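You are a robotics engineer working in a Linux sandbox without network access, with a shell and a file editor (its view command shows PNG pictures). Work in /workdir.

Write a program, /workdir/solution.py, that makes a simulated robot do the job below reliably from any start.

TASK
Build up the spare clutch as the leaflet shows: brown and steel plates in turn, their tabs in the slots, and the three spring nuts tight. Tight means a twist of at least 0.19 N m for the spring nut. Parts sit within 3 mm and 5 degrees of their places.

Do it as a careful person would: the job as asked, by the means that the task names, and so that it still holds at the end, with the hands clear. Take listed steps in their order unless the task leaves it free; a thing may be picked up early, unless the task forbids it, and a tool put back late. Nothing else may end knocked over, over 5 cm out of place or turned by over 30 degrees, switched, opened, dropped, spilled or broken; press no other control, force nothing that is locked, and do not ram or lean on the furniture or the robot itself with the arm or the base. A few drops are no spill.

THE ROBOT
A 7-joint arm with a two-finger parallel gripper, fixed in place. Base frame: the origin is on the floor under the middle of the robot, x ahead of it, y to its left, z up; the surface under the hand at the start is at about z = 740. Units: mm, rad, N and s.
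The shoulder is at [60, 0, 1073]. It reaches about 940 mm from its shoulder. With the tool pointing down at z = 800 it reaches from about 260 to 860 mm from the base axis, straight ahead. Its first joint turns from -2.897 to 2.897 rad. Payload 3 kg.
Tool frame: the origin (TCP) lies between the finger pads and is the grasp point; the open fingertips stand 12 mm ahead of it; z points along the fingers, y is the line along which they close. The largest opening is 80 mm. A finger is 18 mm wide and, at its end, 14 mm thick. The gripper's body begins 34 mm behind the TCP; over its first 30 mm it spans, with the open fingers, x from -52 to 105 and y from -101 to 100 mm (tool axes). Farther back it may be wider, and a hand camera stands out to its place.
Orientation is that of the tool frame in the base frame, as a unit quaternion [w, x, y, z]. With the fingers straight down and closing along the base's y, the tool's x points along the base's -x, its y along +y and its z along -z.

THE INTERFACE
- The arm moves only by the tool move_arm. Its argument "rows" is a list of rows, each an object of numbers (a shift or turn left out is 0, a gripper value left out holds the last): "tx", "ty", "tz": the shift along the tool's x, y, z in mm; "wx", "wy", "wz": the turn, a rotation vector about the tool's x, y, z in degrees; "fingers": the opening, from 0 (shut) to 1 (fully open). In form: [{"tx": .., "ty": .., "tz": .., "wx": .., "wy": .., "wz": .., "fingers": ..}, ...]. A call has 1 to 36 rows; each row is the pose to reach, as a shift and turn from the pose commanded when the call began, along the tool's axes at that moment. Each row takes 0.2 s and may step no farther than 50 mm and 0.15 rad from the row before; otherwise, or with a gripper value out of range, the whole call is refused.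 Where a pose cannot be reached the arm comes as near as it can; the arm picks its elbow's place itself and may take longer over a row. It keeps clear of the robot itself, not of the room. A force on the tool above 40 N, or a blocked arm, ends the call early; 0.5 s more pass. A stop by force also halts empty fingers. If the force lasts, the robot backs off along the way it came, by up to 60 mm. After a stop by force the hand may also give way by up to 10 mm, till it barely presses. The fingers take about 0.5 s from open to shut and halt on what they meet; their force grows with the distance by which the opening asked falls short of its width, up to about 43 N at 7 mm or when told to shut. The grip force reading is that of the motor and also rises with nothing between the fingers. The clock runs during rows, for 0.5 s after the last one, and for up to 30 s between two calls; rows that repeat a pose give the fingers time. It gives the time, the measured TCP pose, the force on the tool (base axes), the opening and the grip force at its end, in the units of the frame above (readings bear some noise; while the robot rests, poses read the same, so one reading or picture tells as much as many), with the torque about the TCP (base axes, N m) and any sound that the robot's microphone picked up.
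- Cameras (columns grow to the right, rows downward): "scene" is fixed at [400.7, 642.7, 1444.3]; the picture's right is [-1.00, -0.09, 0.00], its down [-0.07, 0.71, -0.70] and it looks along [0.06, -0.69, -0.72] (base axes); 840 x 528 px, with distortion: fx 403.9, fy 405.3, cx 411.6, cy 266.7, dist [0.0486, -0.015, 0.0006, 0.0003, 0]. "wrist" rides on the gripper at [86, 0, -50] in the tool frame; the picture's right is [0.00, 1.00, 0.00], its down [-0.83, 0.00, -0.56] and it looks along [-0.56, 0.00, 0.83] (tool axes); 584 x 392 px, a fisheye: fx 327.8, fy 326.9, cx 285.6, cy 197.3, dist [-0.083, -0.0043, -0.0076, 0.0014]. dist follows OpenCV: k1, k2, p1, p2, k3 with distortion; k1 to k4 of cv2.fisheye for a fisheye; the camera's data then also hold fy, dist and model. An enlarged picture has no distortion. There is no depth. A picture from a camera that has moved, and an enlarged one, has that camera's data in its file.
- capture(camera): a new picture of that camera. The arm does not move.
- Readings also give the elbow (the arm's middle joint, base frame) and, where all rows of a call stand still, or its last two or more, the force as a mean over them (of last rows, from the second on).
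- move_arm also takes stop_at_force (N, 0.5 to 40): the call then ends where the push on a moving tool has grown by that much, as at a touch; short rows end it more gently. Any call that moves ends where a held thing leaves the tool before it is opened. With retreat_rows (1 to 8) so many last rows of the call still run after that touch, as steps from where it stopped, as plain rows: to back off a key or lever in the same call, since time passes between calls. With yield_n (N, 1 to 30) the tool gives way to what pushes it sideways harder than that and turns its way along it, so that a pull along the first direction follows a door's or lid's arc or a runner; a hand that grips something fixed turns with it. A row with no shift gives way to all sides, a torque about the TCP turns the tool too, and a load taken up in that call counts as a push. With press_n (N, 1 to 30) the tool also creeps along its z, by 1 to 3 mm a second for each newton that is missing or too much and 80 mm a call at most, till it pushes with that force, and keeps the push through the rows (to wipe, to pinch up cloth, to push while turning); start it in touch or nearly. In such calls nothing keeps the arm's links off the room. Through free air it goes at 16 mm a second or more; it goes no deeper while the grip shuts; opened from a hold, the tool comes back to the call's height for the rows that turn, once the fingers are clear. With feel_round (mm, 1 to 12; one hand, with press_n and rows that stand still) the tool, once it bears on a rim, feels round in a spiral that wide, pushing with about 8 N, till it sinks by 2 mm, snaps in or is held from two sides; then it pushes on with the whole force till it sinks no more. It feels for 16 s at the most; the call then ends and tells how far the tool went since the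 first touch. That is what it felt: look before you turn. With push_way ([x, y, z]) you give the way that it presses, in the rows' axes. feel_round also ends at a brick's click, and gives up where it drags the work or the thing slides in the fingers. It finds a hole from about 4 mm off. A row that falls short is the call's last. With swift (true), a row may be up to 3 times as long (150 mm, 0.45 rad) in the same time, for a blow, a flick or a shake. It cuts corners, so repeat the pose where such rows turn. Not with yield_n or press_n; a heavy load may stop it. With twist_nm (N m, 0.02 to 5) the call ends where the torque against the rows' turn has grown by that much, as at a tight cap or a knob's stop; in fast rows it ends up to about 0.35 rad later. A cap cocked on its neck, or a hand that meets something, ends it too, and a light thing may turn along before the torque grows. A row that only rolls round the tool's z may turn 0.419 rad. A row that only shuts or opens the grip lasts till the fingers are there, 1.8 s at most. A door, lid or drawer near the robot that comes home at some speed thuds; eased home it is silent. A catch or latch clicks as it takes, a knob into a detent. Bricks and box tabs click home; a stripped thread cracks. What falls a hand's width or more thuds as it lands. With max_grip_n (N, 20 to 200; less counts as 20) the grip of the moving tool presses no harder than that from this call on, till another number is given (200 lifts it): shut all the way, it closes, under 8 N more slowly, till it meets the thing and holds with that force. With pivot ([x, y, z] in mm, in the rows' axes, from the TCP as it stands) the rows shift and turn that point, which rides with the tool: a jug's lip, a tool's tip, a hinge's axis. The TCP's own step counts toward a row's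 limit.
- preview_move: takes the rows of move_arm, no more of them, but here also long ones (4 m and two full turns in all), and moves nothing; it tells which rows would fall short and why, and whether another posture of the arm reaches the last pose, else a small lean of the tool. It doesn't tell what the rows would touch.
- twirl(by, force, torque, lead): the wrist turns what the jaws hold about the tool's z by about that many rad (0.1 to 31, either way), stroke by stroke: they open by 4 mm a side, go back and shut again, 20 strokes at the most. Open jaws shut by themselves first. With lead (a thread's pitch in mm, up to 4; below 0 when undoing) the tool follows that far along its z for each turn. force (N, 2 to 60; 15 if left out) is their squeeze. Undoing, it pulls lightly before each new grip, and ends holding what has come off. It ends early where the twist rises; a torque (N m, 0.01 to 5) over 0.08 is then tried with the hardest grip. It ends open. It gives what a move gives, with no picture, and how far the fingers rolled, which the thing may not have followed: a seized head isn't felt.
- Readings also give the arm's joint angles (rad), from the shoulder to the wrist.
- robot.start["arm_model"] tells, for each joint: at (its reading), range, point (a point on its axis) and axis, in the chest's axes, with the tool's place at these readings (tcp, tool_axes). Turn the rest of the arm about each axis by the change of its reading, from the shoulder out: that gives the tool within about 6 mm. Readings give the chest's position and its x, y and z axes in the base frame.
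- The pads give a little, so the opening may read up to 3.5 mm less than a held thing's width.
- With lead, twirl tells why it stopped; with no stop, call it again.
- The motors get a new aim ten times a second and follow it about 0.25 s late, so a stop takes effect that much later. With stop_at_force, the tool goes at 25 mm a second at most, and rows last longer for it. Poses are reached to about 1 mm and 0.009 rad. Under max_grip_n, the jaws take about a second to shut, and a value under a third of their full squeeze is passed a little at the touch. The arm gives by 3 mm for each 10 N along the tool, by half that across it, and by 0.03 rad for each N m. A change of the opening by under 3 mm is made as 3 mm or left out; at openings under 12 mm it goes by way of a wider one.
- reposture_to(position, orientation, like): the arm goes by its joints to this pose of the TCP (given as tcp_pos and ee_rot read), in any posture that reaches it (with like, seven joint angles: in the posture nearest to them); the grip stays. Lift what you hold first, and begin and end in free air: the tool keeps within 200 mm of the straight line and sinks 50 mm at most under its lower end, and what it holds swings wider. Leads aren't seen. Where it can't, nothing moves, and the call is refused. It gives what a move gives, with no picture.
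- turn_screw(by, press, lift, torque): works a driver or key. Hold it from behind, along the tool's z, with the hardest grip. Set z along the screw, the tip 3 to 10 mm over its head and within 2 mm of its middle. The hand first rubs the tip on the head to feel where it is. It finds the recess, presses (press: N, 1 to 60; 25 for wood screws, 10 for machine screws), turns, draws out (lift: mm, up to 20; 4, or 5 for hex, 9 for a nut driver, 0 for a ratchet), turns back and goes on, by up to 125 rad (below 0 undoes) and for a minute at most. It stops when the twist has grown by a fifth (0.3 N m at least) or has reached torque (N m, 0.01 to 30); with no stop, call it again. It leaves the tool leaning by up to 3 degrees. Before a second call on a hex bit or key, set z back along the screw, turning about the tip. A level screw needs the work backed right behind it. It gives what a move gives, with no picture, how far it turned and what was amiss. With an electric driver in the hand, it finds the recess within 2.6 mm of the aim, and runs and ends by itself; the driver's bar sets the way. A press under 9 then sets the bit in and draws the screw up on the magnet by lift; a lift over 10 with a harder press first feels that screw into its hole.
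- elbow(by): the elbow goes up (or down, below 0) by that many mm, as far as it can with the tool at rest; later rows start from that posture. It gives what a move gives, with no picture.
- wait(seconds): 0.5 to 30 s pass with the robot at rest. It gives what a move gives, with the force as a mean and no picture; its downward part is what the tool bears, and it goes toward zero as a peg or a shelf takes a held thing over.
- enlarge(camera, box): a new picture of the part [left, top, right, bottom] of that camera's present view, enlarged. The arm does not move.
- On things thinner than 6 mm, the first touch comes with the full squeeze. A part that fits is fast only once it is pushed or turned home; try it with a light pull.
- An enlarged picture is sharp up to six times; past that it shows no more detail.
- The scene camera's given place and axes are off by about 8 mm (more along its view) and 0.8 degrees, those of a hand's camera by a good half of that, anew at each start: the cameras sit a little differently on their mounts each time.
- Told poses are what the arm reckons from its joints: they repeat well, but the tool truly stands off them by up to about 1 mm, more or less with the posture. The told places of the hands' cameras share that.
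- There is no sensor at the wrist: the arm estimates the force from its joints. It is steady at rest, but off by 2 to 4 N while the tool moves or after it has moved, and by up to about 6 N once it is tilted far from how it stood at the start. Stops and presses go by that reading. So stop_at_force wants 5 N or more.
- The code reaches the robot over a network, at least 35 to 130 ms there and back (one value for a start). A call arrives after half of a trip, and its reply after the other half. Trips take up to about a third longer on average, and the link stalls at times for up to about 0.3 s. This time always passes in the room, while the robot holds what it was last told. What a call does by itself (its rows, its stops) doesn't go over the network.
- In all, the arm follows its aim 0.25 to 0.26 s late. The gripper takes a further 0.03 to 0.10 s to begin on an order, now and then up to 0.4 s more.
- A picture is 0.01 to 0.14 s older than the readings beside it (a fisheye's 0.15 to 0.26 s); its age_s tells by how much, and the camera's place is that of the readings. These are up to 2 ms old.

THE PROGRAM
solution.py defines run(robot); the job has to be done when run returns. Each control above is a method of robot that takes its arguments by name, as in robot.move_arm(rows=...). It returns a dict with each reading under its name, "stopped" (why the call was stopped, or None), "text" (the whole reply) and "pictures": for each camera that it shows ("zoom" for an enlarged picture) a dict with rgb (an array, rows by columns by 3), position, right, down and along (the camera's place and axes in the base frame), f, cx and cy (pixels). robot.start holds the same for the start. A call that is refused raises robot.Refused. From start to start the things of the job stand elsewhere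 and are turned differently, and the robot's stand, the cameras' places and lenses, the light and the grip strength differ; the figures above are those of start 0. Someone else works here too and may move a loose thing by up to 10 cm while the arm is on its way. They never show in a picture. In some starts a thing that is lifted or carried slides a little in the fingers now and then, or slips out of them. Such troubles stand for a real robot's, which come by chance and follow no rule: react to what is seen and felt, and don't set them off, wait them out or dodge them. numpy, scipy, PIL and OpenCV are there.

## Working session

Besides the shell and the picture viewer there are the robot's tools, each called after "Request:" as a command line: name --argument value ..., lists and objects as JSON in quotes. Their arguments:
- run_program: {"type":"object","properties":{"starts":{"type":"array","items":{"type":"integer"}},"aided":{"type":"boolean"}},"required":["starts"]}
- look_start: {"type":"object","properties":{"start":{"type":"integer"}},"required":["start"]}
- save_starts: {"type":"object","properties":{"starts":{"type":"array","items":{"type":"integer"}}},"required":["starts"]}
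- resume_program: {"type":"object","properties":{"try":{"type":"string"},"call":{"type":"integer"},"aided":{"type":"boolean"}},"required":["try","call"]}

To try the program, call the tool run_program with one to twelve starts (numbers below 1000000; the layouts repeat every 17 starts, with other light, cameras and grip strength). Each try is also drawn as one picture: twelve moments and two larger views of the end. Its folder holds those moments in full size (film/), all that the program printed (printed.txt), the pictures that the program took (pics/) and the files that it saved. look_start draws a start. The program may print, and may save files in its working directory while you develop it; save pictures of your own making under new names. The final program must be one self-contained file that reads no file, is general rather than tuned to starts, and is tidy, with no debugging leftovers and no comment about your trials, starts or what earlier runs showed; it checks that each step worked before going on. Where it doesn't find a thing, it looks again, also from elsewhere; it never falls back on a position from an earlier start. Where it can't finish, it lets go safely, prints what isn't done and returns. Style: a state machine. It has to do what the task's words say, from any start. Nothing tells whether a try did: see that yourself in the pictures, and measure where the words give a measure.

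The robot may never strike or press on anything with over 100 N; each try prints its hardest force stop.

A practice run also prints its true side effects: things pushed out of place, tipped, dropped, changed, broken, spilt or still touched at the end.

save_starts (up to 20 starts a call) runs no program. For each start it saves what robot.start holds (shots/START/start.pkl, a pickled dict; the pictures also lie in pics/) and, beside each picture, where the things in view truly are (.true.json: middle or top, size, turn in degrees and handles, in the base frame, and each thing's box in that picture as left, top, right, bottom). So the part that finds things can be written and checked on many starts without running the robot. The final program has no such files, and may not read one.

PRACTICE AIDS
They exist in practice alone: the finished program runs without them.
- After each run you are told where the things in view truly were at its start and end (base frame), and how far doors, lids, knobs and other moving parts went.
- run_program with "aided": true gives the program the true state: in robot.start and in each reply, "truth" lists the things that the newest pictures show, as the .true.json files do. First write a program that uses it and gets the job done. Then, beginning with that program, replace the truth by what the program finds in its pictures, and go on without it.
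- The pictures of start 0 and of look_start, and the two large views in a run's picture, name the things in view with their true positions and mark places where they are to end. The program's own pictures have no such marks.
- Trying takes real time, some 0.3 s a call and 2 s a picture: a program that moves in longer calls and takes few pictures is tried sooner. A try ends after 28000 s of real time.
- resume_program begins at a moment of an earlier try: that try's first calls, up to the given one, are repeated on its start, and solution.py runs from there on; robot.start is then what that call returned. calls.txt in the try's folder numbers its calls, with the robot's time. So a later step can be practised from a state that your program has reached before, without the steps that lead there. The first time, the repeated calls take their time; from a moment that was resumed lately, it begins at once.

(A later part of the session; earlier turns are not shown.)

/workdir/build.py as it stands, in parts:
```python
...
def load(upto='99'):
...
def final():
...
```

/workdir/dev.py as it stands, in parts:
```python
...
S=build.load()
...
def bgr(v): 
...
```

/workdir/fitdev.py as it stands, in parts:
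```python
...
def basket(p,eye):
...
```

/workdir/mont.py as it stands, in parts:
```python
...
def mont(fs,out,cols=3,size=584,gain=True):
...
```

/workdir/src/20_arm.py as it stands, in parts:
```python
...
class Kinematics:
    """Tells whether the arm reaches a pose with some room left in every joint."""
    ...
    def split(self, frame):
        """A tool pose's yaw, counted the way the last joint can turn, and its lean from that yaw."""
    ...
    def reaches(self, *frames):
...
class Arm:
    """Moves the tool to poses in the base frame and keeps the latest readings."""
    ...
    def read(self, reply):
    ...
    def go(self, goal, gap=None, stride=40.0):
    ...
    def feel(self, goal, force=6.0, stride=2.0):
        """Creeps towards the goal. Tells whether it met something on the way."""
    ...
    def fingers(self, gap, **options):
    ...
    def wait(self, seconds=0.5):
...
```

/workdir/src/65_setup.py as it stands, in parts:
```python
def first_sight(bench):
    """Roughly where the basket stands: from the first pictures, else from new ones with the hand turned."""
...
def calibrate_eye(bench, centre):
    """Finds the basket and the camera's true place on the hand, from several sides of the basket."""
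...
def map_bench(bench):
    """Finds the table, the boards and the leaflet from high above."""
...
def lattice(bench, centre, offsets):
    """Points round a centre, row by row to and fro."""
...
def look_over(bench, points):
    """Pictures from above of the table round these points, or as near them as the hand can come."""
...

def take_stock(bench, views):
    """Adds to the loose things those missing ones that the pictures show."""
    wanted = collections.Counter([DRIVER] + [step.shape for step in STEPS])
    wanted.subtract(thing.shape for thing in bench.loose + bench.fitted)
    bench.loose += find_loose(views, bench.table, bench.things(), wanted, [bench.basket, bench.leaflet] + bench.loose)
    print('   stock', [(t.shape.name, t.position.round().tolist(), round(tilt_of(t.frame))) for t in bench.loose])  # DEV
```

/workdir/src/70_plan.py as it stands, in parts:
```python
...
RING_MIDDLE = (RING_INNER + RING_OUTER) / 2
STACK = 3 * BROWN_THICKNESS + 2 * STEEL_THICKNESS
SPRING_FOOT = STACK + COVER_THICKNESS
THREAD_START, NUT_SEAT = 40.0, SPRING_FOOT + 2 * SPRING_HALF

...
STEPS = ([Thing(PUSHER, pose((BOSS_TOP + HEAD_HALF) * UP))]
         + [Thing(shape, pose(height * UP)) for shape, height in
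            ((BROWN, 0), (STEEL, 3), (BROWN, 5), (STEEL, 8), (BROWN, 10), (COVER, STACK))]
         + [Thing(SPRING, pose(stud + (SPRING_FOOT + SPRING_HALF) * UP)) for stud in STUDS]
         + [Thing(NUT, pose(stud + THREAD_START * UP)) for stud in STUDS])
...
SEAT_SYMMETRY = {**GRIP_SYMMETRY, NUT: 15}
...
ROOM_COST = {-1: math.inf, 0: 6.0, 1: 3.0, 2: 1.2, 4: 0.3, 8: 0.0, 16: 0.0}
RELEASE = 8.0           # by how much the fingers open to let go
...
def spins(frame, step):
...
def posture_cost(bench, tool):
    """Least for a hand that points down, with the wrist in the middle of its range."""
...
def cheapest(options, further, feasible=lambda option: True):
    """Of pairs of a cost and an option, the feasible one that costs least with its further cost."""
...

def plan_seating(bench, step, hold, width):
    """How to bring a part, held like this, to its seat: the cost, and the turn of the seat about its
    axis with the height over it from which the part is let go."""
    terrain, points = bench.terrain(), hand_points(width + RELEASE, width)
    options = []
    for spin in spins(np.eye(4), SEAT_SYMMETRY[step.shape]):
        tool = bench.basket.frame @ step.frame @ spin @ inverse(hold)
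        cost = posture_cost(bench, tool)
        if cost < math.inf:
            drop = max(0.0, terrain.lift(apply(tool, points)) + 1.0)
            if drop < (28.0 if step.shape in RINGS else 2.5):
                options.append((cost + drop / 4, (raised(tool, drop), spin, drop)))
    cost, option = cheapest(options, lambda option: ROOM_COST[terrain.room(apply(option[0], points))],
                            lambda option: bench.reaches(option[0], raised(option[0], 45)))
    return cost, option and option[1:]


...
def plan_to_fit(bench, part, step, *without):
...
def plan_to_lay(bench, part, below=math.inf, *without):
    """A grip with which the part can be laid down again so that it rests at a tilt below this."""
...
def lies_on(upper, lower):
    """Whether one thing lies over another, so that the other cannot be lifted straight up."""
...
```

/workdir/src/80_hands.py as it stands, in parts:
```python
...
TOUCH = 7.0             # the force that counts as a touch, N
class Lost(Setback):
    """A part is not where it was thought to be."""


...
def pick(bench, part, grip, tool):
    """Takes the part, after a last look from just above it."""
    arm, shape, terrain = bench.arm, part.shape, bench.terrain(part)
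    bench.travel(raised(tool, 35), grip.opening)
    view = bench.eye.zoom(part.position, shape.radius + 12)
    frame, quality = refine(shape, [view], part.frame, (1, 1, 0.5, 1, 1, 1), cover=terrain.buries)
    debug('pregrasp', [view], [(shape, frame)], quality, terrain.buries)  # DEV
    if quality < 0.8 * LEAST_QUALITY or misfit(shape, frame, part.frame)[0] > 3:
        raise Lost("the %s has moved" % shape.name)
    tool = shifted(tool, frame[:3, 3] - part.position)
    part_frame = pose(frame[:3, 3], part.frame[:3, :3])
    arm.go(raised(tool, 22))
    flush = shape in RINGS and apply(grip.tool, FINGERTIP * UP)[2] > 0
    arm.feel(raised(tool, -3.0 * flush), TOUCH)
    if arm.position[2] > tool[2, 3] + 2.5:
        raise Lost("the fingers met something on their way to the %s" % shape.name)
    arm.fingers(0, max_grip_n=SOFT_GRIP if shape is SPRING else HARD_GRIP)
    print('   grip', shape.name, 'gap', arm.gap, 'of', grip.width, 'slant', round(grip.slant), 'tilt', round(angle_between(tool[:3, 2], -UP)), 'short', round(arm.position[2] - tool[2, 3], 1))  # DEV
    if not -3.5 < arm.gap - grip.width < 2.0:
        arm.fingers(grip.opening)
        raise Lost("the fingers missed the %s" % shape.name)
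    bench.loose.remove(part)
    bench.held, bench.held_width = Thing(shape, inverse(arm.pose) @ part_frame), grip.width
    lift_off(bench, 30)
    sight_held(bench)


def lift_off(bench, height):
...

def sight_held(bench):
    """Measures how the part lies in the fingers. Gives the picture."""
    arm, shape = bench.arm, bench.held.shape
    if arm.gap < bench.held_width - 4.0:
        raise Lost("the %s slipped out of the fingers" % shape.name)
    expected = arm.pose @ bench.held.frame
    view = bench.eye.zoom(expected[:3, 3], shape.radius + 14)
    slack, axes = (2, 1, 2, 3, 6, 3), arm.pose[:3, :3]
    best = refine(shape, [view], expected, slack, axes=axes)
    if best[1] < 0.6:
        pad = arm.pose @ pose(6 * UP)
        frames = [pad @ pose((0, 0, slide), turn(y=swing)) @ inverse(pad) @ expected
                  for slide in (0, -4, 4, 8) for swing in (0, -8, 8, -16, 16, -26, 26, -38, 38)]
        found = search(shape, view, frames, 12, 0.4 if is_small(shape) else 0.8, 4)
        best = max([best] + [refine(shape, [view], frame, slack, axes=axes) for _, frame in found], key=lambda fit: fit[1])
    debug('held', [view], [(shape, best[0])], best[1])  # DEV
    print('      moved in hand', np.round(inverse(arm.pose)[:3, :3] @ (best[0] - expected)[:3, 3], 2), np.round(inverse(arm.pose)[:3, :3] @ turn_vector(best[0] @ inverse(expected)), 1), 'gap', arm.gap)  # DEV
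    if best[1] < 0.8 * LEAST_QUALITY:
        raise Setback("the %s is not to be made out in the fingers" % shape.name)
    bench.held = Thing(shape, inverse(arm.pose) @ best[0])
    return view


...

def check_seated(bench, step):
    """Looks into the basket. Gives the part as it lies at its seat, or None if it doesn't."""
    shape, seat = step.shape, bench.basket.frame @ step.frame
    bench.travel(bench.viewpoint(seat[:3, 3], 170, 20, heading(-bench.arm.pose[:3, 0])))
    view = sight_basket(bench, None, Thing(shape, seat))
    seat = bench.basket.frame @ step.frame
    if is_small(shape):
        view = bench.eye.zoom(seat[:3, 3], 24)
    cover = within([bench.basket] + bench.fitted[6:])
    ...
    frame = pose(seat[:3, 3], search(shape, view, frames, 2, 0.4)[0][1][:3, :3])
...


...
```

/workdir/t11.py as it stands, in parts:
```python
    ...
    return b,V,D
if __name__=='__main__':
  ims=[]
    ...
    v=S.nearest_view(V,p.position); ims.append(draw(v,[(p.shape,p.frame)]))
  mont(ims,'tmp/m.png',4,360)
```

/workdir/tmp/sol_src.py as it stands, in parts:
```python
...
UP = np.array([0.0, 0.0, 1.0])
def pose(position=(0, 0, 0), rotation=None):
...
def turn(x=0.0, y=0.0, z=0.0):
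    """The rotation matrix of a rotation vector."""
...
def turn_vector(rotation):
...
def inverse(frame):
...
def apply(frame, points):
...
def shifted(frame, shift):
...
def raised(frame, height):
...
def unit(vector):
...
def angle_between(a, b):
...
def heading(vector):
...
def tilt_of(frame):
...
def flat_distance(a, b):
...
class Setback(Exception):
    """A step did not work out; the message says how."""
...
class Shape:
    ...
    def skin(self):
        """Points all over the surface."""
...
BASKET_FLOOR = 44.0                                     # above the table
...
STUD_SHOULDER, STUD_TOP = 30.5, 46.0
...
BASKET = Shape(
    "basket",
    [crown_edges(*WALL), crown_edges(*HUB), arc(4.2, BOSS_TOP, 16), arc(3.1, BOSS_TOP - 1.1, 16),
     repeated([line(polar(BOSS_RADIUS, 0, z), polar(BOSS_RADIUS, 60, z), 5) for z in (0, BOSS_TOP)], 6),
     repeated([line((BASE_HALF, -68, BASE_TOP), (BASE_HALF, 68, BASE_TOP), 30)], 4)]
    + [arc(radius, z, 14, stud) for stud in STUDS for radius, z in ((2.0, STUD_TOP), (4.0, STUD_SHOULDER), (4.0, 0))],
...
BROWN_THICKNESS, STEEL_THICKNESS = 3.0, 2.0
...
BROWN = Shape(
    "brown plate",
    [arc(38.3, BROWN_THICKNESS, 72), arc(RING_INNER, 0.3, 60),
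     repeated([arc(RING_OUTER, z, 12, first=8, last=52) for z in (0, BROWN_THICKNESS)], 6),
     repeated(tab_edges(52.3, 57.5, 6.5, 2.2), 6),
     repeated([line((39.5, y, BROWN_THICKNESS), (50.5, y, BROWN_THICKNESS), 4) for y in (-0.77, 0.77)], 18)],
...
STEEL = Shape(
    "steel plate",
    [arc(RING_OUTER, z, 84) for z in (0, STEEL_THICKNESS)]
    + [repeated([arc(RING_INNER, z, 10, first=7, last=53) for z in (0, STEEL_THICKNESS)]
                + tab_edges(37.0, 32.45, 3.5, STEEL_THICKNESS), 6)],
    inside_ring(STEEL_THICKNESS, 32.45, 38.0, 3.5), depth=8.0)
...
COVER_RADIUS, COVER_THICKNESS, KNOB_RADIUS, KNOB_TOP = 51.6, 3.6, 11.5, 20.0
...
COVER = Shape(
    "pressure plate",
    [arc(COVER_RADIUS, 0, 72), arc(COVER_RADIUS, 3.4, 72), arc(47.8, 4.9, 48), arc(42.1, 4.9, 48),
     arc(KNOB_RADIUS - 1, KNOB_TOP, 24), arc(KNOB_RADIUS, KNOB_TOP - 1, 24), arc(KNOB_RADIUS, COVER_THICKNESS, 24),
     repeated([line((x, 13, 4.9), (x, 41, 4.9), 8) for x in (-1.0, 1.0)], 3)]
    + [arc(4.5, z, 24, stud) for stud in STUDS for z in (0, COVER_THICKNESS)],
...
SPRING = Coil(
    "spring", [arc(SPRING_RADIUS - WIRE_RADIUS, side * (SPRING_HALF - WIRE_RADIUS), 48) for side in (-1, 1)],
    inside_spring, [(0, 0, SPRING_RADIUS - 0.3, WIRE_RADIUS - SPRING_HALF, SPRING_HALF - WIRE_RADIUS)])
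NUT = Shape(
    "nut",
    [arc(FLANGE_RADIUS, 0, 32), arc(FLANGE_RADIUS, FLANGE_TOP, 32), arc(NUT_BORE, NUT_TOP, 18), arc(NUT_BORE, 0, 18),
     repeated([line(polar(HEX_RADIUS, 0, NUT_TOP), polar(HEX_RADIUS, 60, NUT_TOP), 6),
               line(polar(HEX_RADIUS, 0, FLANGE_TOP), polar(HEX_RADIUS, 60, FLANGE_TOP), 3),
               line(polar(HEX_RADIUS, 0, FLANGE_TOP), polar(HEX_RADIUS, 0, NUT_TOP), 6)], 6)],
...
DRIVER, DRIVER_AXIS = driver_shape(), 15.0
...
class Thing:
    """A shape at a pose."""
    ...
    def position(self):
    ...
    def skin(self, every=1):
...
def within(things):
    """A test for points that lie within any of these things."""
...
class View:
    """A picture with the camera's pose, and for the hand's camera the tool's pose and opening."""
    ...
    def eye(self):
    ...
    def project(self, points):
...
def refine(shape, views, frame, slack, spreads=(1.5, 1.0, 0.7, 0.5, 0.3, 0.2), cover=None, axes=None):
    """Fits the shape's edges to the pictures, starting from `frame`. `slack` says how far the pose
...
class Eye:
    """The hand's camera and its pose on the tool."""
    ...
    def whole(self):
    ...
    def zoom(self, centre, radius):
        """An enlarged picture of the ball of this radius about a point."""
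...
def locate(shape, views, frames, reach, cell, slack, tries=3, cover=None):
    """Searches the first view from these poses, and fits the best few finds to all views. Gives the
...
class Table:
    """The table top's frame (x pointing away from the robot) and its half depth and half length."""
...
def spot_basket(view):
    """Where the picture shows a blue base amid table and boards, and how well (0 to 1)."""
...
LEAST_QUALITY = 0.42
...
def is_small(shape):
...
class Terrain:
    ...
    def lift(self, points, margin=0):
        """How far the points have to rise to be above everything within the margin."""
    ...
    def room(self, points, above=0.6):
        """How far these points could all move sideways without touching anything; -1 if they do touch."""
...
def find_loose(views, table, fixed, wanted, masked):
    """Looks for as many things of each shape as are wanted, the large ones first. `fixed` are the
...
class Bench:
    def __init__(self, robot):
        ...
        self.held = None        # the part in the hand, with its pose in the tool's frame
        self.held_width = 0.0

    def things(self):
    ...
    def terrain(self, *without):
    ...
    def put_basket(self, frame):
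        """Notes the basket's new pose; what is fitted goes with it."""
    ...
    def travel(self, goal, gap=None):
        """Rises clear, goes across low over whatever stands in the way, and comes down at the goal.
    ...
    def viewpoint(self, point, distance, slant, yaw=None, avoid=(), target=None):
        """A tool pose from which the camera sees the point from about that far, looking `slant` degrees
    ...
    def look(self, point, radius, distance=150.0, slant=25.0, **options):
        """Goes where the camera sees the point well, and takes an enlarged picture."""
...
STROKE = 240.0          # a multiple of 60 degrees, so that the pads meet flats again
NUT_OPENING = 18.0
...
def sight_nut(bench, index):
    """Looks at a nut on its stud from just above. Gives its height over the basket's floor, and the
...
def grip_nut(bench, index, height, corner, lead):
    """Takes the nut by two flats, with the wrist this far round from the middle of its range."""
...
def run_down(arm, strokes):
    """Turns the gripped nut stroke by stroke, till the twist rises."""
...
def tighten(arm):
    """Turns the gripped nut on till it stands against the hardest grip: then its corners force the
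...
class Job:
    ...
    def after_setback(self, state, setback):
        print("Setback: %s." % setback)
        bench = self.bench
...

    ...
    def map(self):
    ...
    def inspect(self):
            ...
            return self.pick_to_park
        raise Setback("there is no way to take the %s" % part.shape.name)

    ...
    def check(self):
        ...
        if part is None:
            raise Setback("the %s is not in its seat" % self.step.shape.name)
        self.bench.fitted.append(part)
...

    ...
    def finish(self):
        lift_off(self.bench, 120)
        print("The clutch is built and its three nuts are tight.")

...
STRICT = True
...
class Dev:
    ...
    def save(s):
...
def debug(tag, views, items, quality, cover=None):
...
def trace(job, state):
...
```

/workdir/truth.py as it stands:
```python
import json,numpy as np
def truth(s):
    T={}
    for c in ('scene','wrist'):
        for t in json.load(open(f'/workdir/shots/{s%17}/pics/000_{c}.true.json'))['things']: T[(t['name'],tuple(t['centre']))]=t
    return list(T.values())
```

```bash
cd /workdir && grep -v "^\[" runs/019_start12/printed.txt | cut -c1-135 | sed -n '1,62p'; grep -E "check|short|!!" runs/019_start12/printed.txt | grep -v "^\[" | cut -c1-130
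```

```text
calib [ 91.01   0.18 -44.57] [-0.04 -0.12 -0.05] [580.81  -2.82 783.87] -167.72030288835313 [0.05 0.25 0.19 0.31]
map [336.22 588.52] [495.07 295.88 748.87] 0.7584147573008836 [ 513.9  -267.71  748.74] 0.700674874539471 [725.43  11.15 740.16] 0.8106
   stock [('nut driver', [396.0, -301.0, 762.0], 0), ('pressure plate', [633.0, -190.0, 757.0], 0), ('brown plate', [564.0, 374.0, 757.
    #0 inspect pusher v24 q 0.71 [ 533.8 -276.5  758.9] tilt 0.4 yaw 0.0 err [-0.5 -0.7  0.2] tilt 0 yaw -120.0
    #1 pregrasp pusher v25 q 0.80 [ 534.1 -276.6  758.8] tilt 0.1 yaw 0.0 err [-0.1 -0.8  0.1] tilt 0 yaw -120.0
   grip pusher gap 14.8 of 16.0 slant 0 tilt 0 short -0.0
    #2 held pusher v26 q 0.78 [ 534.2 -276.9  788.8] tilt 0.4 yaw 0.0 err [-0.  -0.2  0.1] tilt 0 yaw -120.0
      moved in hand [-0.15 -0.14  0.11] [ 0.  -0.7  0. ] gap 14.8
      to seat: off 278.37 askew 0.35 drop 0.0 entry 7.5
    #3 held pusher v27 q 0.79 [579.3  -2.7 844.4] tilt 0.2 yaw 12.3 err [ 0.2 -0.9 -0.3] tilt 0 yaw -108.0
      moved in hand [ 0.1  -0.   -0.04] [-0.1  0.   0. ] gap 14.8
    #4 basket basket v28 q 0.71 [580.6  -2.7 783.8] tilt 0.1 yaw -167.7 err [-0.4  0.3 -0.2] tilt 0 yaw 12.0
      to seat: off 42.46 askew 0.24 drop 0.0 entry 7.5
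    #5 held pusher v29 q 0.88 [580.7  -2.9 843.7] tilt 0.2 yaw 132.3 err [-0.   0.1  0. ] tilt 0 yaw 12.0
      moved in hand [ 0.07 -0.01 -0.04] [0.1 0.  0. ] gap 14.8
    #6 basket basket v30 q 0.75 [580.8  -2.8 783.9] tilt 0.1 yaw -167.6 err [-0.2  0.2 -0.1] tilt 0 yaw 12.0
      to seat: off 41.70 askew 0.17 drop 0.0 entry 7.5
    #7 held pusher v31 q 0.78 [581.5  -3.1 843.4] tilt 0.3 yaw 12.3 err [ 0.4 -0.4 -0.3] tilt 0 yaw -108.0
      moved in hand [-0.29  0.05  0.16] [-0.4 -0.2 -0. ] gap 14.8
    #8 basket basket v32 q 0.71 [580.7  -2.9 783.9] tilt 0.1 yaw -167.8 err [-0.3  0.1 -0.1] tilt 0 yaw 12.0
      to seat: off 41.34 askew 0.27 drop 0.0 entry 7.5
    #9 held pusher v33 q 0.86 [579.9  -2.4 801.4] tilt 0.7 yaw 12.3 err [ 0.8 -0.7 -0.3] tilt 1 yaw -108.0
      moved in hand [ 0.02 -0.1  -0.  ] [0.5 0.  0. ] gap 14.8
    #10 basket basket v34 q 0.72 [580.6  -2.9 783.9] tilt 0.1 yaw -167.7 err [-0.4  0.1 -0.1] tilt 0 yaw 12.0
      to seat: off 0.99 askew 0.75 drop 0.0 entry 7.5
      seated short by -0.4 [ 0.2 -0.9  1.4] True
    #11 basket basket v35 q 0.74 [580.6  -2.8 784. ] tilt 0.0 yaw -167.7 err [-0.4  0.2 -0. ] tilt 0 yaw 12.0
    #12 check pusher v36 q 0.81 [580.4  -2.8 794.1] tilt 0.2 yaw -167.7 err [ 0.5  0.5 -0.6] tilt 0 yaw -108.0
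      check off 0.49 askew 0.19 [ 0.25 -0.08 -0.41]
    #13 inspect brown plate v38 q 0.82 [428.2 218.1 756.6] tilt 0.2 yaw 34.2 err [0.2 0.1 0.1] tilt 0 yaw -86.0
    #14 pregrasp brown plate v39 q 0.84 [428.6 218.  756.6] tilt 0.2 yaw 34.1 err [0.6 0.  0. ] tilt 0 yaw -86.0
   grip brown plate gap 14.4 of 14.299999999999997 slant 0 tilt 0 short -0.8
    #15 held brown plate v40 q 0.77 [429.2 218.  786.7] tilt 0.3 yaw 34.0 err [0.3 0.  0.1] tilt 0 yaw -86.0
      moved in hand [-0.24 -0.77 -0.11] [-0.2 -0.2  0.2] gap 14.4
      to seat: off 268.52 askew 21.69 drop 23.5 entry 21.1
    #16 held brown plate v41 q 0.75 [581.4  -2.3 834.1] tilt 0.1 yaw -47.4 err [-0.6 -0.3 -0.5] tilt 0 yaw -168.0
      moved in hand [ 0.13 -0.17 -0.07] [-0.   0.2  0.1] gap 14.4
    #17 basket basket v41 q 0.68 [580.6  -2.9 783.8] tilt 0.0 yaw -167.6 err [-0.4  0.1 -0.2] tilt 0 yaw 12.0
      to seat: off 26.75 askew 0.21 drop 23.6 entry 21.1
    #18 held brown plate v42 q 0.75 [580.7  -3.2 807.7] tilt 0.2 yaw -47.4 err [-0.3 -0.2  0.1] tilt 0 yaw -168.0
      moved in hand [-0.17  0.07  0.01] [ 0.1 -0.1  0. ] gap 14.4
    #19 basket basket v42 q 0.74 [580.5  -2.9 784. ] tilt 0.0 yaw -167.6 err [-0.5  0.1  0. ] tilt 0 yaw 12.0
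      to seat: off 0.38 askew 0.20 drop 23.6 entry 21.1
    #20 basket basket v43 q 0.76 [580.6  -3.  783.8] tilt 0.1 yaw -167.6 err [-0.4 -0.  -0.2] tilt 0 yaw 12.0
    #21 check brown plate v43 q 0.86 [580.9  -3.3 783.5] tilt 0.1 yaw -167.4 err [-0.2 -0.3 -0.1] tilt 0 yaw -168.0
      check off 0.49 askew 0.25 [-0.2   0.33 -0.31]
    #22 inspect steel plate v45 q 0.76 [574.  228.2 756.4] tilt 0.0 yaw 34.1 err [-0.1 -0.  -0.8] tilt 0 yaw -86.0
    #23 pregrasp steel plate v46 q 0.85 [574.  227.8 756.6] tilt 0.2 yaw 34.2 err [-0.  -0.5 -0.6] tilt 0 yaw -86.0
   grip steel plate gap 14.8 of 14.299999999999997 slant 0 tilt 0 short 0.1
    #24 held steel plate v47 q 0.82 [574.3 227.5 786.8] tilt 0.0 yaw 34.7 err [ 0.3 -0.8 -0.4] tilt 0 yaw -86.0
      moved in hand [ 0.13 -0.16 -0.08] [-0.1 -0.  -0.5] gap 14.8
      to seat: off 231.36 askew 22.33 drop 19.6 entry 18.1
    #25 held steel plate v48 q 0.72 [579.8  -2.9 833.8] tilt 0.3 yaw -47.4 err [-0.4 -0.9 -0.4] tilt 0 yaw -168.0
      moved in hand [ 0.14 -0.19 -0.11] [-0.1  0.2 -0.3] gap 14.8
    #26 basket basket v48 q 0.70 [580.6  -3.1 783.8] tilt 0.0 yaw -167.8 err [-0.4 -0.1 -0.2] tilt 0 yaw 12.0
      to seat: off 27.28 askew 0.46 drop 19.7 entry 18.1
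    #27 held steel plate v49 q 0.76 [581.1  -3.3 806.5] tilt 0.3 yaw -48.1 err [-0.2 -0.3 -0.7] tilt 0 yaw -168.0
      moved in hand [-0.1  -0.04  0.17] [0.1 0.  0.3] gap 14.8
    #28 basket basket v49 q 0.76 [580.7  -2.8 784. ] tilt 0.0 yaw -167.7 err [-0.3  0.2  0. ] tilt 0 yaw 12.0
      to seat: off 0.67 askew 0.43 drop 19.6 entry 18.1
    #29 held steel plate v50 q 0.77 [580.3  -2.8 806.3] tilt 0.3 yaw -47.6 err [ 0.1 -0.8 -0.9] tilt 0 yaw -168.0
      moved in hand [-0.02  0.04  0.02] [ 0.  -0.1 -0. ] gap 14.8
   grip pusher gap 14.8 of 16.0 slant 0 tilt 0 short -0.0
      seated short by -0.4 [ 0.2 -0.9  1.4] True
    #12 check pusher v36 q 0.81 [580.4  -2.8 794.1] tilt 0.2 yaw -167.7 err [ 0.5  0.5 -0.6] tilt 0 yaw -108.0
      check off 0.49 askew 0.19 [ 0.25 -0.08 -0.41]
   grip brown plate gap 14.4 of 14.299999999999997 slant 0 tilt 0 short -0.8
    #21 check brown plate v43 q 0.86 [580.9  -3.3 783.5] tilt 0.1 yaw -167.4 err [-0.2 -0.3 -0.1] tilt 0 yaw -168.0
      check off 0.49 askew 0.25 [-0.2   0.33 -0.31]
   grip steel plate gap 14.8 of 14.299999999999997 slant 0 tilt 0 short 0.1
    #32 check steel plate v51 q 0.81 [580.3  -2.7 786.4] tilt 0.3 yaw -167.8 err [-0.6 -0.5 -0.8] tilt 0 yaw -168.0
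      check off 0.69 askew 0.25 [ 0.4  -0.18 -0.53]
   grip brown plate gap 14.1 of 14.299999999999997 slant 0 tilt 0 short 0.3
    #41 check brown plate v58 q 0.87 [580.2  -3.  788. ] tilt 0.2 yaw -167.5 err [ 0.2 -0.  -0.5] tilt 0 yaw 12.0
      check off 1.06 askew 0.20 [ 0.6   0.02 -0.87]
   grip steel plate gap 14.8 of 14.299999999999997 slant 0 tilt 0 short -0.1
    #50 check steel plate v65 q 0.84 [580.8  -2.9 791.3] tilt 0.1 yaw -167.7 err [-0.1  0.3  0.1] tilt 0 yaw -168.0
      check off 0.78 askew 0.13 [ 0.02  0.25 -0.74]
   grip brown plate gap 14.4 of 14.299999999999997 slant 0 tilt 0 short -0.2
    #63 check brown plate v74 q 0.85 [581.   -2.6 793. ] tilt 0.1 yaw -168.1 err [ 0.  -0.6 -0.6] tilt 0 yaw -168.0
      check off 0.95 askew 0.35 [ 0.12 -0.12 -0.94]
   grip pressure plate gap 22.0 of 23.0 slant 0 tilt 0 short -0.2
      seated short by -0.9 [ 0.4 -0.3  1.4] False
    #72 check pressure plate v81 q 0.67 [581.1  -3.2 796. ] tilt 0.4 yaw -167.8 err [ 0.2 -0.1 -0.1] tilt 0 yaw 12.0
      check off 1.09 askew 0.37 [-0.32  0.23 -1.02]
   grip spring gap 13.7 of 15.0 slant 10 tilt 10 short -0.3
      seated short by -0.9 [-0.2  2.1 -0.3] False
    #81 check spring v91 q 0.93 [563.7 -17.7 809. ] tilt 1.8 yaw -167.8 err [-0.3  0.3 -0.3] tilt 0 yaw 94.0
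      check off 0.82 askew 1.77 [ 0.5   0.07 -0.64]
   grip spring gap 14.4 of 15.0 slant 0 tilt 0 short -0.3
      seated short by -1.0 [-0.1  0.2 -0.8] False
    #102 check spring v113 q 0.90 [601.   -9.6 808.8] tilt 2.2 yaw -167.7 err [-0.  -0.6 -0.5] tilt 0 yaw 79.0
      check off 0.85 askew 2.20 [ 0.43 -0.16 -0.71]
   grip spring gap 13.7 of 15.0 slant 0 tilt 1 short 0.1
      seated short by -0.9 [ 1.3 -2.4  3.1] False
    #117 check spring v129 q 0.93 [575.6  19.3 808.9] tilt 1.2 yaw -167.7 err [-0.3  0.3 -0.4] tilt 0 yaw 96.0
      check off 0.86 askew 1.17 [ 0.35 -0.51 -0.59]
   grip nut gap 9.5 of 10.0 slant 0 tilt 0 short -0.2
```

```bash
cd /workdir && cat > show.py <<'EOF'
# python3 show.py RUN COLS SIZE fit#... | vN ; draws logged fits
from dev import *
import sys
def load_log(run):
    f=sorted(glob.glob(f'/workdir/runs/{run}*/log.pkl'))[-1]; return pickle.load(open(f,'rb'))
def view(L,i):
    d=L['views'][i]; v=S.View(dict(d['lens'],rgb=cv2.imdecode(d['jpg'],1)[...,::-1]),d['camera'],d['tool'],d['gap'],d['cast']); v.number=i; return v
SHAPES={x.name:x for x in list(S.LOOKS)+[S.BASKET,S.LEAFLET,S.PLATE_BOARD,S.SPRING_BOARD]}
def bench_at(L,k):
    st=L['states'][k]; b=S.Bench.__new__(S.Bench); un=lambda t: t and S.Thing(SHAPES[t[0]],t[1])
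    b.arm=S.Arm.__new__(S.Arm); b.arm.kinematics=S.Kinematics(L['start']); b.arm.read(st['reply'])
    b.reaches,b.bearing=b.arm.kinematics.reaches,b.arm.kinematics.bearing
    b.eye=S.Eye.__new__(S.Eye); b.eye.arm=b.arm; b.eye.mount,b.eye.cast,b.eye.lens,b.eye.size=st['mount'],st['cast'],st['lens'],st['size']
    b.table=S.Table(*st['table']); b.basket,b.leaflet,b.plate_board,b.spring_board=map(un,st['fixed'])
    b.loose,b.fitted,b.held,b.held_width=list(map(un,st['loose'])),list(map(un,st['fitted'])),un(st['held']),st['held_width']
    part=st['part'] and next((t for t in b.loose if np.allclose(t.frame,st['part'][1])),un(st['part']))
    return b,part
def label(im,t): cv2.putText(im,t,(5,int(im.shape[0]*.06)),0,im.shape[0]/700,(0,255,255),max(1,im.shape[0]//350)); return im
if __name__=='__main__':
    L=load_log(sys.argv[1]); ims=[]
    for a in sys.argv[4:]:
        if a[0]=='v':
            r=[int(x) for x in a[1:].split('-')]
            ims+=[label(bgr(view(L,i)),'v%d'%i) for i in range(r[0],r[-1]+1)]; continue
        tag,nums,name,frame,q,pts=L['fits'][int(a)]
        for i,P in zip(nums,pts):
            v=view(L,i); im=bgr(v)
            for p in v.project(P): cv2.circle(im,(int(p[0]*8),int(p[1]*8)),9,(0,255,255),-1,cv2.LINE_AA,3)
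            ims.append(label(im,'#%s %s v%d q%.2f'%(a,tag,i,q)))
    mont(ims,'tmp/m.png',int(sys.argv[2]),int(sys.argv[3]),gain=False)
EOF
python3 show.py 019_start12 4 400 5 6 8 9 116 122 126 128; ls -la runs/019_start12/
```

```text
total 19100
drwxr-xr-x  4 agent agent     4096 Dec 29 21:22 .
drwxr-xr-x 43 agent agent     4096 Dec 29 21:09 ..
-rw-r--r--  1 agent agent     6379 Jan  1  1970 calls.txt
drwxr-xr-x  2 agent agent     4096 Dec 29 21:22 film
-rw-r--r--  1 agent agent  1358836 Jan  1  1970 film.png
-rw-r--r--  1 agent agent 18032894 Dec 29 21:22 log.pkl
drwxr-xr-x  2 agent agent    12288 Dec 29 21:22 pics
-rw-r--r--  1 agent agent    24483 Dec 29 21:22 printed.txt
-rw-r--r--  1 agent agent   100271 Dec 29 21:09 solution.py
```

View /workdir/tmp/m.png

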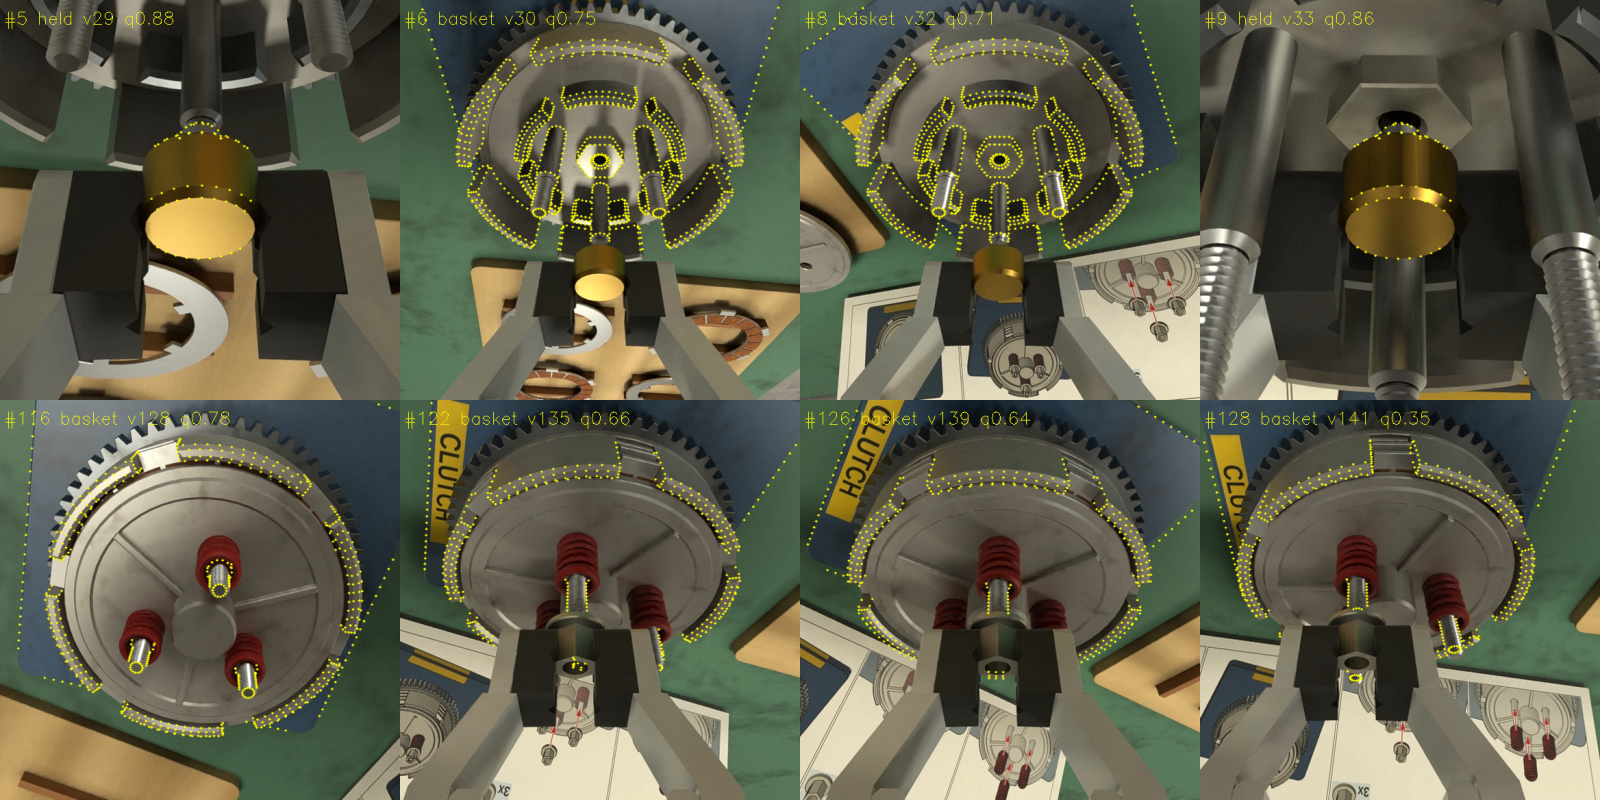

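```bash
cd /workdir && python3 - <<'EOF'
s=open('src/70_plan.py').read()
s=s.replace('''STACK = 3 * BROWN_THICKNESS + 2 * STEEL_THICKNESS
SPRING_FOOT = STACK + COVER_THICKNESS
''','''STACK = 12.2
SPRING_FOOT = STACK + COVER_THICKNESS
''')
s=s.replace('((BROWN, 0), (STEEL, 3), (BROWN, 5), (STEEL, 8), (BROWN, 10), (COVER, STACK))','((BROWN, -0.3), (STEEL, 2.5), (BROWN, 4.3), (STEEL, 7.3), (BROWN, 9.2), (COVER, STACK))')
s=s.replace('def plan_seating(bench, step, hold, width):','def plan_seating(bench, step, hold, width, near=None):')
s=s.replace('''    """How to bring a part, held like this, to its seat: the cost, and the turn of the seat about its
    axis with the height over it from which the part is let go."""''','''    """How to bring a part, held like this, to its seat, rather with the hand turned as in `near`: the
    cost, and the tool's pose at the seat with the height over it at which the part is let go."""''')
s=s.replace('''    for spin in spins(np.eye(4), SEAT_SYMMETRY[step.shape]):
        tool = bench.basket.frame @ step.frame @ spin @ inverse(hold)
        cost = posture_cost(bench, tool)
''','''    for seat in spins(bench.basket.frame @ step.frame, SEAT_SYMMETRY[step.shape]):
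        tool = seat @ inverse(hold)
        cost = posture_cost(bench, tool) + (0.0 if near is None else min(3.0, angle_between(tool[:3, 1], near[:3, 1]) / 5))
''')
s=s.replace('''                options.append((cost + drop / 4, (raised(tool, drop), spin, drop)))
    cost, option = cheapest(options, lambda option: ROOM_COST[terrain.room(apply(option[0], points))],
                            lambda option: bench.reaches(option[0], raised(option[0], 45)))
    return cost, option and option[1:]
''','''                options.append((cost + drop / 4, (tool, drop)))
    return cheapest(options, lambda option: ROOM_COST[terrain.room(apply(raised(*option), points))],
                    lambda option: bench.reaches(raised(*option), raised(option[0], 60)))
''')
open('src/70_plan.py','w').write(s)

s=open('src/80_hands.py').read()
old=s[s.index('def sight_held('):s.index('def check_seated(')]
new='''def holds(bench):
    return bench.held is not None and bench.arm.gap > bench.held_width - 4.0


def sight_held(bench):
    """Measures how the part lies in the fingers. Gives the picture."""
    arm, shape = bench.arm, bench.held.shape
    if not holds(bench):
        raise Setback("the %s slipped out of the fingers" % shape.name)
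    expected = arm.pose @ bench.held.frame
    view = bench.eye.zoom(expected[:3, 3], shape.radius + 14)
    slack, axes = (2, 1, 2, 3, 6, 3), arm.pose[:3, :3]
    fits = [refine(shape, [view], expected, slack, axes=axes)]
    if fits[0][1] < 0.65:
        pad = arm.pose @ pose(6 * UP)
        frames = [pad @ pose((0, 0, slide), turn(y=swing)) @ inverse(pad) @ expected
                  for slide in (0, -4, 4, 8) for swing in (0, -8, 8, -16, 16, -26, 26, -38, 38)]
        fits += [refine(shape, [view], frame, slack, axes=axes)
                 for _, frame in search(shape, view, frames, 12, 0.4 if is_small(shape) else 0.8, 4)]
    frame, quality = max(fits, key=lambda fit: fit[1])
    debug('held', [view], [(shape, frame)], quality)  # DEV
    print('      moved in hand', np.round(axes.T @ (frame - expected)[:3, 3], 2), np.round(axes.T @ turn_vector(frame @ inverse(expected)), 1), 'gap', arm.gap)  # DEV
    if quality < 0.8 * LEAST_QUALITY:
        raise Setback("the %s is not to be made out in the fingers" % shape.name)
    # One picture tells a small part's distance poorly: unless it has slid, what was known of that stands.
    ray, shift = unit(expected[:3, 3] - view.eye), (frame - expected)[:3, 3]
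    if is_small(shape) and np.linalg.norm(np.cross(ray, shift)) < 0.7 and abs(ray @ shift) < 2.0:
        frame = shifted(frame, -(ray @ shift) * ray)
    bench.held = Thing(shape, inverse(arm.pose) @ frame)
    return view


def sight_basket(bench, view=None, *hiding):
    """Measures where the basket stands, as seen from where the hand is now. Gives the picture."""
    view = view or bench.eye.zoom(apply(bench.basket.frame, 18 * UP), 66)
    held = [Thing(bench.held.shape, view.tool @ bench.held.frame)] if bench.held else []
    cover = within(bench.fitted + held + list(hiding))
    known = raised(bench.basket.frame, bench.table.height + BASKET_FLOOR - bench.basket.position[2])
    fits = [refine(BASKET, [view], frame, (2, 2, 1, 0.1, 0.1, 1), spreads, cover)
            for frame, spreads in ((bench.basket.frame, (0.7, 0.5, 0.3, 0.2)), (known, (1.5, 1.0, 0.7, 0.5, 0.3, 0.2)))]
    if max(quality for _, quality in fits) < 0.58:
        frames = [known @ pose(rotation=turn(z=yaw)) for yaw in range(-12, 13, 3)]
        fits.append(locate(BASKET, [view], frames, 20, 1.0, (3, 3, 1, 0.1, 0.1, 2), 3, cover))
    frame, quality = max(fits, key=lambda fit: fit[1])
    debug('basket', [view], [(BASKET, frame)], quality, cover)  # DEV
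    if quality < 0.5:
        raise BasketLost("the basket is not where it was")
    bench.put_basket(pose(frame[:3, 3], turn(z=heading(frame[:, 0]))))
    return view


def let_go(bench):
    """Opens the fingers and draws them straight up."""
    bench.arm.fingers(bench.arm.gap + RELEASE + 1)
    bench.held = None
    lift_off(bench, 45)


def bring_to_seat(bench, step):
    """Puts the held part on its seat. Tells whether that can be done as it lies in the fingers."""
    arm, shape = bench.arm, step.shape
    entry = bench.terrain().lift(apply(bench.basket.frame @ step.frame, shape.skin), 4) + 2.5
    hover = STUD_TOP + (25 if shape in (SPRING, NUT) else 6) - step.skin()[:, 2].min()
    for attempt in range(7):
        _, plan = plan_seating(bench, step, bench.held.frame, bench.held_width, arm.pose if attempt else None)
        if plan is None:
            return False
        tool, drop = plan
        ready = raised(tool, max(entry, drop))
        off = np.linalg.norm(apply(ready, bench.held.position) - apply(arm.pose, bench.held.position))
        askew = np.linalg.norm(turn_vector(ready @ inverse(arm.pose)))
        print('      to seat: off %.2f askew %.2f drop %.1f entry %.1f' % (off, askew, drop, entry))  # DEV
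        if attempt == 0 or askew > 8:
            bench.travel(raised(tool, hover))
            view = sight_held(bench)
            sight_basket(bench, None if is_small(shape) else view)
        elif off < 1.0 and askew < (3.0 if is_small(shape) else 1.0):
            break
        else:
            arm.go(ready, stride=8.0)
            sight_held(bench)
    else:
        raise Setback("the %s does not stay still in the fingers" % shape.name)
    arm.go(ready, stride=8.0)
    if entry > drop:
        arm.feel(raised(tool, drop - 1.0), TOUCH)
        short = arm.position[2] - raised(tool, drop)[2, 3]
        print('      seated short by %.1f' % short, arm.force, arm.reply['stopped'] is not None)  # DEV
        if short > 2.5:
            raise Setback("the %s caught on its way to its seat" % shape.name)
    let_go(bench)
    return True


'''
s=s.replace(old,new)
s=s.replace('''    """A part is not where it was thought to be."""
''','''    """A loose part is not where it was thought to be."""


class BasketLost(Setback):
    """The basket is not where it was thought to be."""
''')
s=s.replace("    lift_off(bench, 30)\n    sight_held(bench)\n","    lift_off(bench, 30)\n    if not holds(bench):\n        raise Setback(\"the %s did not come with the fingers\" % shape.name)\n")
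open('src/80_hands.py','w').write(s)

s=open('src/65_setup.py').read()
s=s.replace('''def take_stock(bench, views):
    """Adds to the loose things those missing ones that the pictures show."""
    wanted = collections.Counter([DRIVER] + [step.shape for step in STEPS])
    wanted.subtract(thing.shape for thing in bench.loose + bench.fitted)
    bench.loose += find_loose(views, bench.table, bench.things(), wanted, [bench.basket, bench.leaflet] + bench.loose)
''','''def missing(bench):
    """How many things of each shape are not known to be anywhere."""
    known = bench.loose + bench.fitted + [bench.held] * (bench.held is not None)
    return collections.Counter([DRIVER] + [step.shape for step in STEPS]) - collections.Counter(t.shape for t in known)


def take_stock(bench, views, phantoms=()):
    """Adds to the loose things those missing ones that the pictures show, but for known phantoms."""
    masked = [bench.basket, bench.leaflet, *bench.loose, *phantoms]
    bench.loose += find_loose(views, bench.table, bench.things(), missing(bench), masked)
''')
s+='''def find_basket_again(bench):
    """Finds the basket from high above after it has been moved."""
    arm, eye, old = bench.arm, bench.eye, bench.basket.frame
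    arm.go(raised(arm.pose, max(0.0, old[2, 3] + 150 - arm.position[2])))
    bench.travel(bench.viewpoint(old[:3, 3], 340, 10))
    score, centre = spot_basket(eye.whole())
    if score < 0.08:
        raise BasketLost("the basket is not to be seen")
    bench.put_basket(pose(np.r_[centre[:2], old[2, 3]], old[:3, :3]))
    views = []
    for _ in range(2):
        views.append(bench.look(bench.basket.position + 15 * UP, 100, 240, 20, avoid=[view.eye for view in views]))
    frames = [bench.basket.frame @ pose(rotation=turn(z=yaw)) for yaw in range(-60, 61, 3)]
    frame, quality = locate(BASKET, views, frames, 30, 1.0, (5, 5, 1, 0.1, 0.1, 3), 4, within(bench.fitted))
    if quality < 0.45:
        raise BasketLost("the basket is not to be made out")
    bench.put_basket(pose(frame[:3, 3], turn(z=heading(frame[:, 0]))))


'''
open('src/65_setup.py','w').write(s)
EOF
cat > src/90_job.py <<'EOF'
# ----------------------------------------------------------------------------------------------
# The job, as a state machine: each state is a method that gives the next state
# ----------------------------------------------------------------------------------------------

MOST_SETBACKS = 8       # in any one step of the leaflet
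MOST_TRIES = 14         # picks or rounds of screwing in any one step


class Job:
    def __init__(self, robot):
        self.bench = Bench(robot)
        self.part = None                # the loose part that is being dealt with
        self.plan = None                # the grip on it and the tool's pose for that
        self.tight = 0                  # how many nuts are tight
        self.places = []                # lists of points still to be searched for a missing part
        self.lost = []                  # parts that were not where they were thought to be
        self.setback, self.failed = None, None
        self.counts = collections.Counter()

    @property
    def step(self):
        return STEPS[len(self.bench.fitted)]

    def count(self, what):
        """Counts an event of the present step, and tells how often it has happened."""
        key = what, len(self.bench.fitted), self.tight
        self.counts[key] += 1
        return self.counts[key]

    def run(self):
        state = self.calibrate
        while state is not None:
            trace(self, state)  # DEV
            try:
                state = state()
            except (Setback, self.bench.robot.Refused) as setback:
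                print("Setback: %s." % setback)
                if state == self.give_up:
                    return
                if state != self.recover:
                    self.setback, self.failed = setback, state
                state = self.recover if self.count("setback") <= MOST_SETBACKS else self.give_up

    def calibrate(self):
        calibrate_eye(self.bench, first_sight(self.bench))
        return self.map

    def map(self):
        map_bench(self.bench)
        return self.survey

    def survey(self):
        """Looks over both boards and round them for all loose things."""
        bench = self.bench
        plates = look_over(bench, lattice(bench, bench.plate_board.position, (-75, 75)))
        springs = look_over(bench, lattice(bench, bench.spring_board.position, (-175, 0, 175)))
        bench.plate_board, bench.spring_board = (
            Thing(board.shape, refine(board.shape, views, board.frame, (3, 3, 1, 0.1, 0.1, 1), (3, 2, 1.5, 1, 0.7, 0.5))[0])
            for board, views in ((bench.plate_board, plates), (bench.spring_board, springs)))
        bench.loose = []
        take_stock(bench, plates + springs, self.phantoms())
        return self.choose

    def phantoms(self):
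        """What was twice taken for a part at the same place, and was none."""
        return [a for a, b in itertools.combinations(self.lost, 2) if np.linalg.norm(a.position - b.position) < 8]

    def search(self):
        """Looks at the next of the places where a missing part may be."""
        take_stock(self.bench, look_over(self.bench, self.places.pop(0)), self.phantoms())
        if not set(missing(self.bench)) - {DRIVER}:
            self.places = []
        return self.search if self.places else self.choose

    def widen_search(self):
        bench = self.bench
        attempt = self.count("search")
        if attempt > 4:
            return self.give_up
        if attempt % 2:
            return self.survey
        rows = [[apply(bench.table.frame, (x, y, 0)) for x in np.arange(80 - bench.table.half[0], 150, 150)]
                for y in np.arange(90 - bench.table.half[1], bench.table.half[1], 165)]
        self.places = [a + b[::-1] for a, b in zip(rows[::2], rows[1::2] + [[]])]
        return self.search

    def choose(self):
        bench = self.bench
        if sum(part.shape is NUT for part in bench.fitted) > self.tight:
            return self.screw
        if len(bench.fitted) == len(STEPS):
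            return self.finish
        parts = [part for part in bench.loose if part.shape is self.step.shape]
        if not parts:
            return self.widen_search
        self.part = min(parts, key=lambda part: flat_distance(part.position, bench.basket.position))
        return self.inspect

    def inspect(self):
        bench = self.bench
        if self.count("try") > MOST_TRIES:
            return self.give_up
        part = inspect(bench, self.part)
        bench.loose[bench.loose.index(self.part)] = self.part = part
        others = [other for other in bench.loose if other is not part and other.shape is not DRIVER]
        for other in others:
            if lies_on(other, part):
                self.part = other
                return self.inspect
        self.plan = plan_to_fit(bench, part, self.step) if part.shape is self.step.shape else None
        if self.plan:
            return self.pick_to_fit
        self.plan = plan_to_lay(bench, part, tilt_of(part.frame) - 25) or plan_to_lay(bench, part)
        if self.plan:
            return self.pick_to_park
        raise Setback("there is no way to take the %s" % part.shape.name)

    def pick_to_fit(self):
        pick(self.bench, self.part, *self.plan)
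        return self.fit

    def pick_to_park(self):
        pick(self.bench, self.part, *self.plan)
        return self.park

    def park(self):
        self.part = park(self.bench)
        return self.inspect if self.part.shape is self.step.shape else self.choose

    def fit(self):
        return self.check if bring_to_seat(self.bench, self.step) else self.park

    def check(self):
        part = check_seated(self.bench, self.step)
        if part is None:
            raise Setback("the %s is not in its seat" % self.step.shape.name)
        self.bench.fitted.append(part)
        return self.choose

    def screw(self):
        bench, arm = self.bench, self.bench.arm
        if self.count("try") > MOST_TRIES:
            return self.give_up
        height, corner = sight_nut(bench, self.tight)
        seated = height < NUT_SEAT + 0.8
        grip_nut(bench, self.tight, height, corner, 60 if seated else STROKE / 2)
        if not seated:
            run_down(arm, 4)
        elif tighten(arm):
            self.tight += 1
        arm.fingers(NUT_OPENING)
        lift_off(bench, 20)
        return self.choose

    def recover(self):
        """Gets the hand clear after a setback, and decides where to take up the work."""
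        bench, arm = self.bench, self.bench.arm
        arm.wait()
        if self.failed in (self.calibrate, self.map):
            return self.failed
        if self.failed == self.screw:
            arm.fingers(NUT_OPENING)
        dropped = bench.held is not None and not holds(bench)
        if dropped:
            where, bench.held = apply(arm.pose, bench.held.position), None
        lift_off(bench, max(5.0, bench.table.height + BASKET_FLOOR + STUD_TOP + 30 - arm.position[2]))
        if isinstance(self.setback, BasketLost):
            find_basket_again(bench)
        if bench.held is not None:
            return self.fit if self.failed in (self.pick_to_fit, self.fit) and self.count("refit") < 4 else self.park
        if isinstance(self.setback, Lost):
            bench.loose.remove(self.part)
            self.lost.append(self.part)
            where = self.part.position
        elif self.failed == self.check:
            where = bench.basket.position
        elif not dropped:
            return self.choose
        self.places = [lattice(bench, where, (-45, 45)), lattice(bench, where, (-150, 0, 150))]
        if STRICT and self.failed == self.check: return None  # DEV
        return self.search

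    def finish(self):
        lift_off(self.bench, 120)
        print("The clutch is built and its three nuts are tight.")

    def give_up(self):
        bench = self.bench
        left = [step.shape.name for step in STEPS[len(bench.fitted):]]
        print("Not done: %d of 3 nuts are tight; still to be fitted: %s." % (self.tight, ", ".join(left) or "nothing"))
        if holds(bench):
            park(bench)
        bench.arm.fingers(bench.arm.gap + RELEASE)
        lift_off(bench, 80)


def run(robot):
    robot = Dev(robot)  # DEV
    try:  # DEV
        Job(robot).run()
    finally:  # DEV
        robot.save()  # DEV
EOF
python3 build.py
```

```text
2158 lines
```

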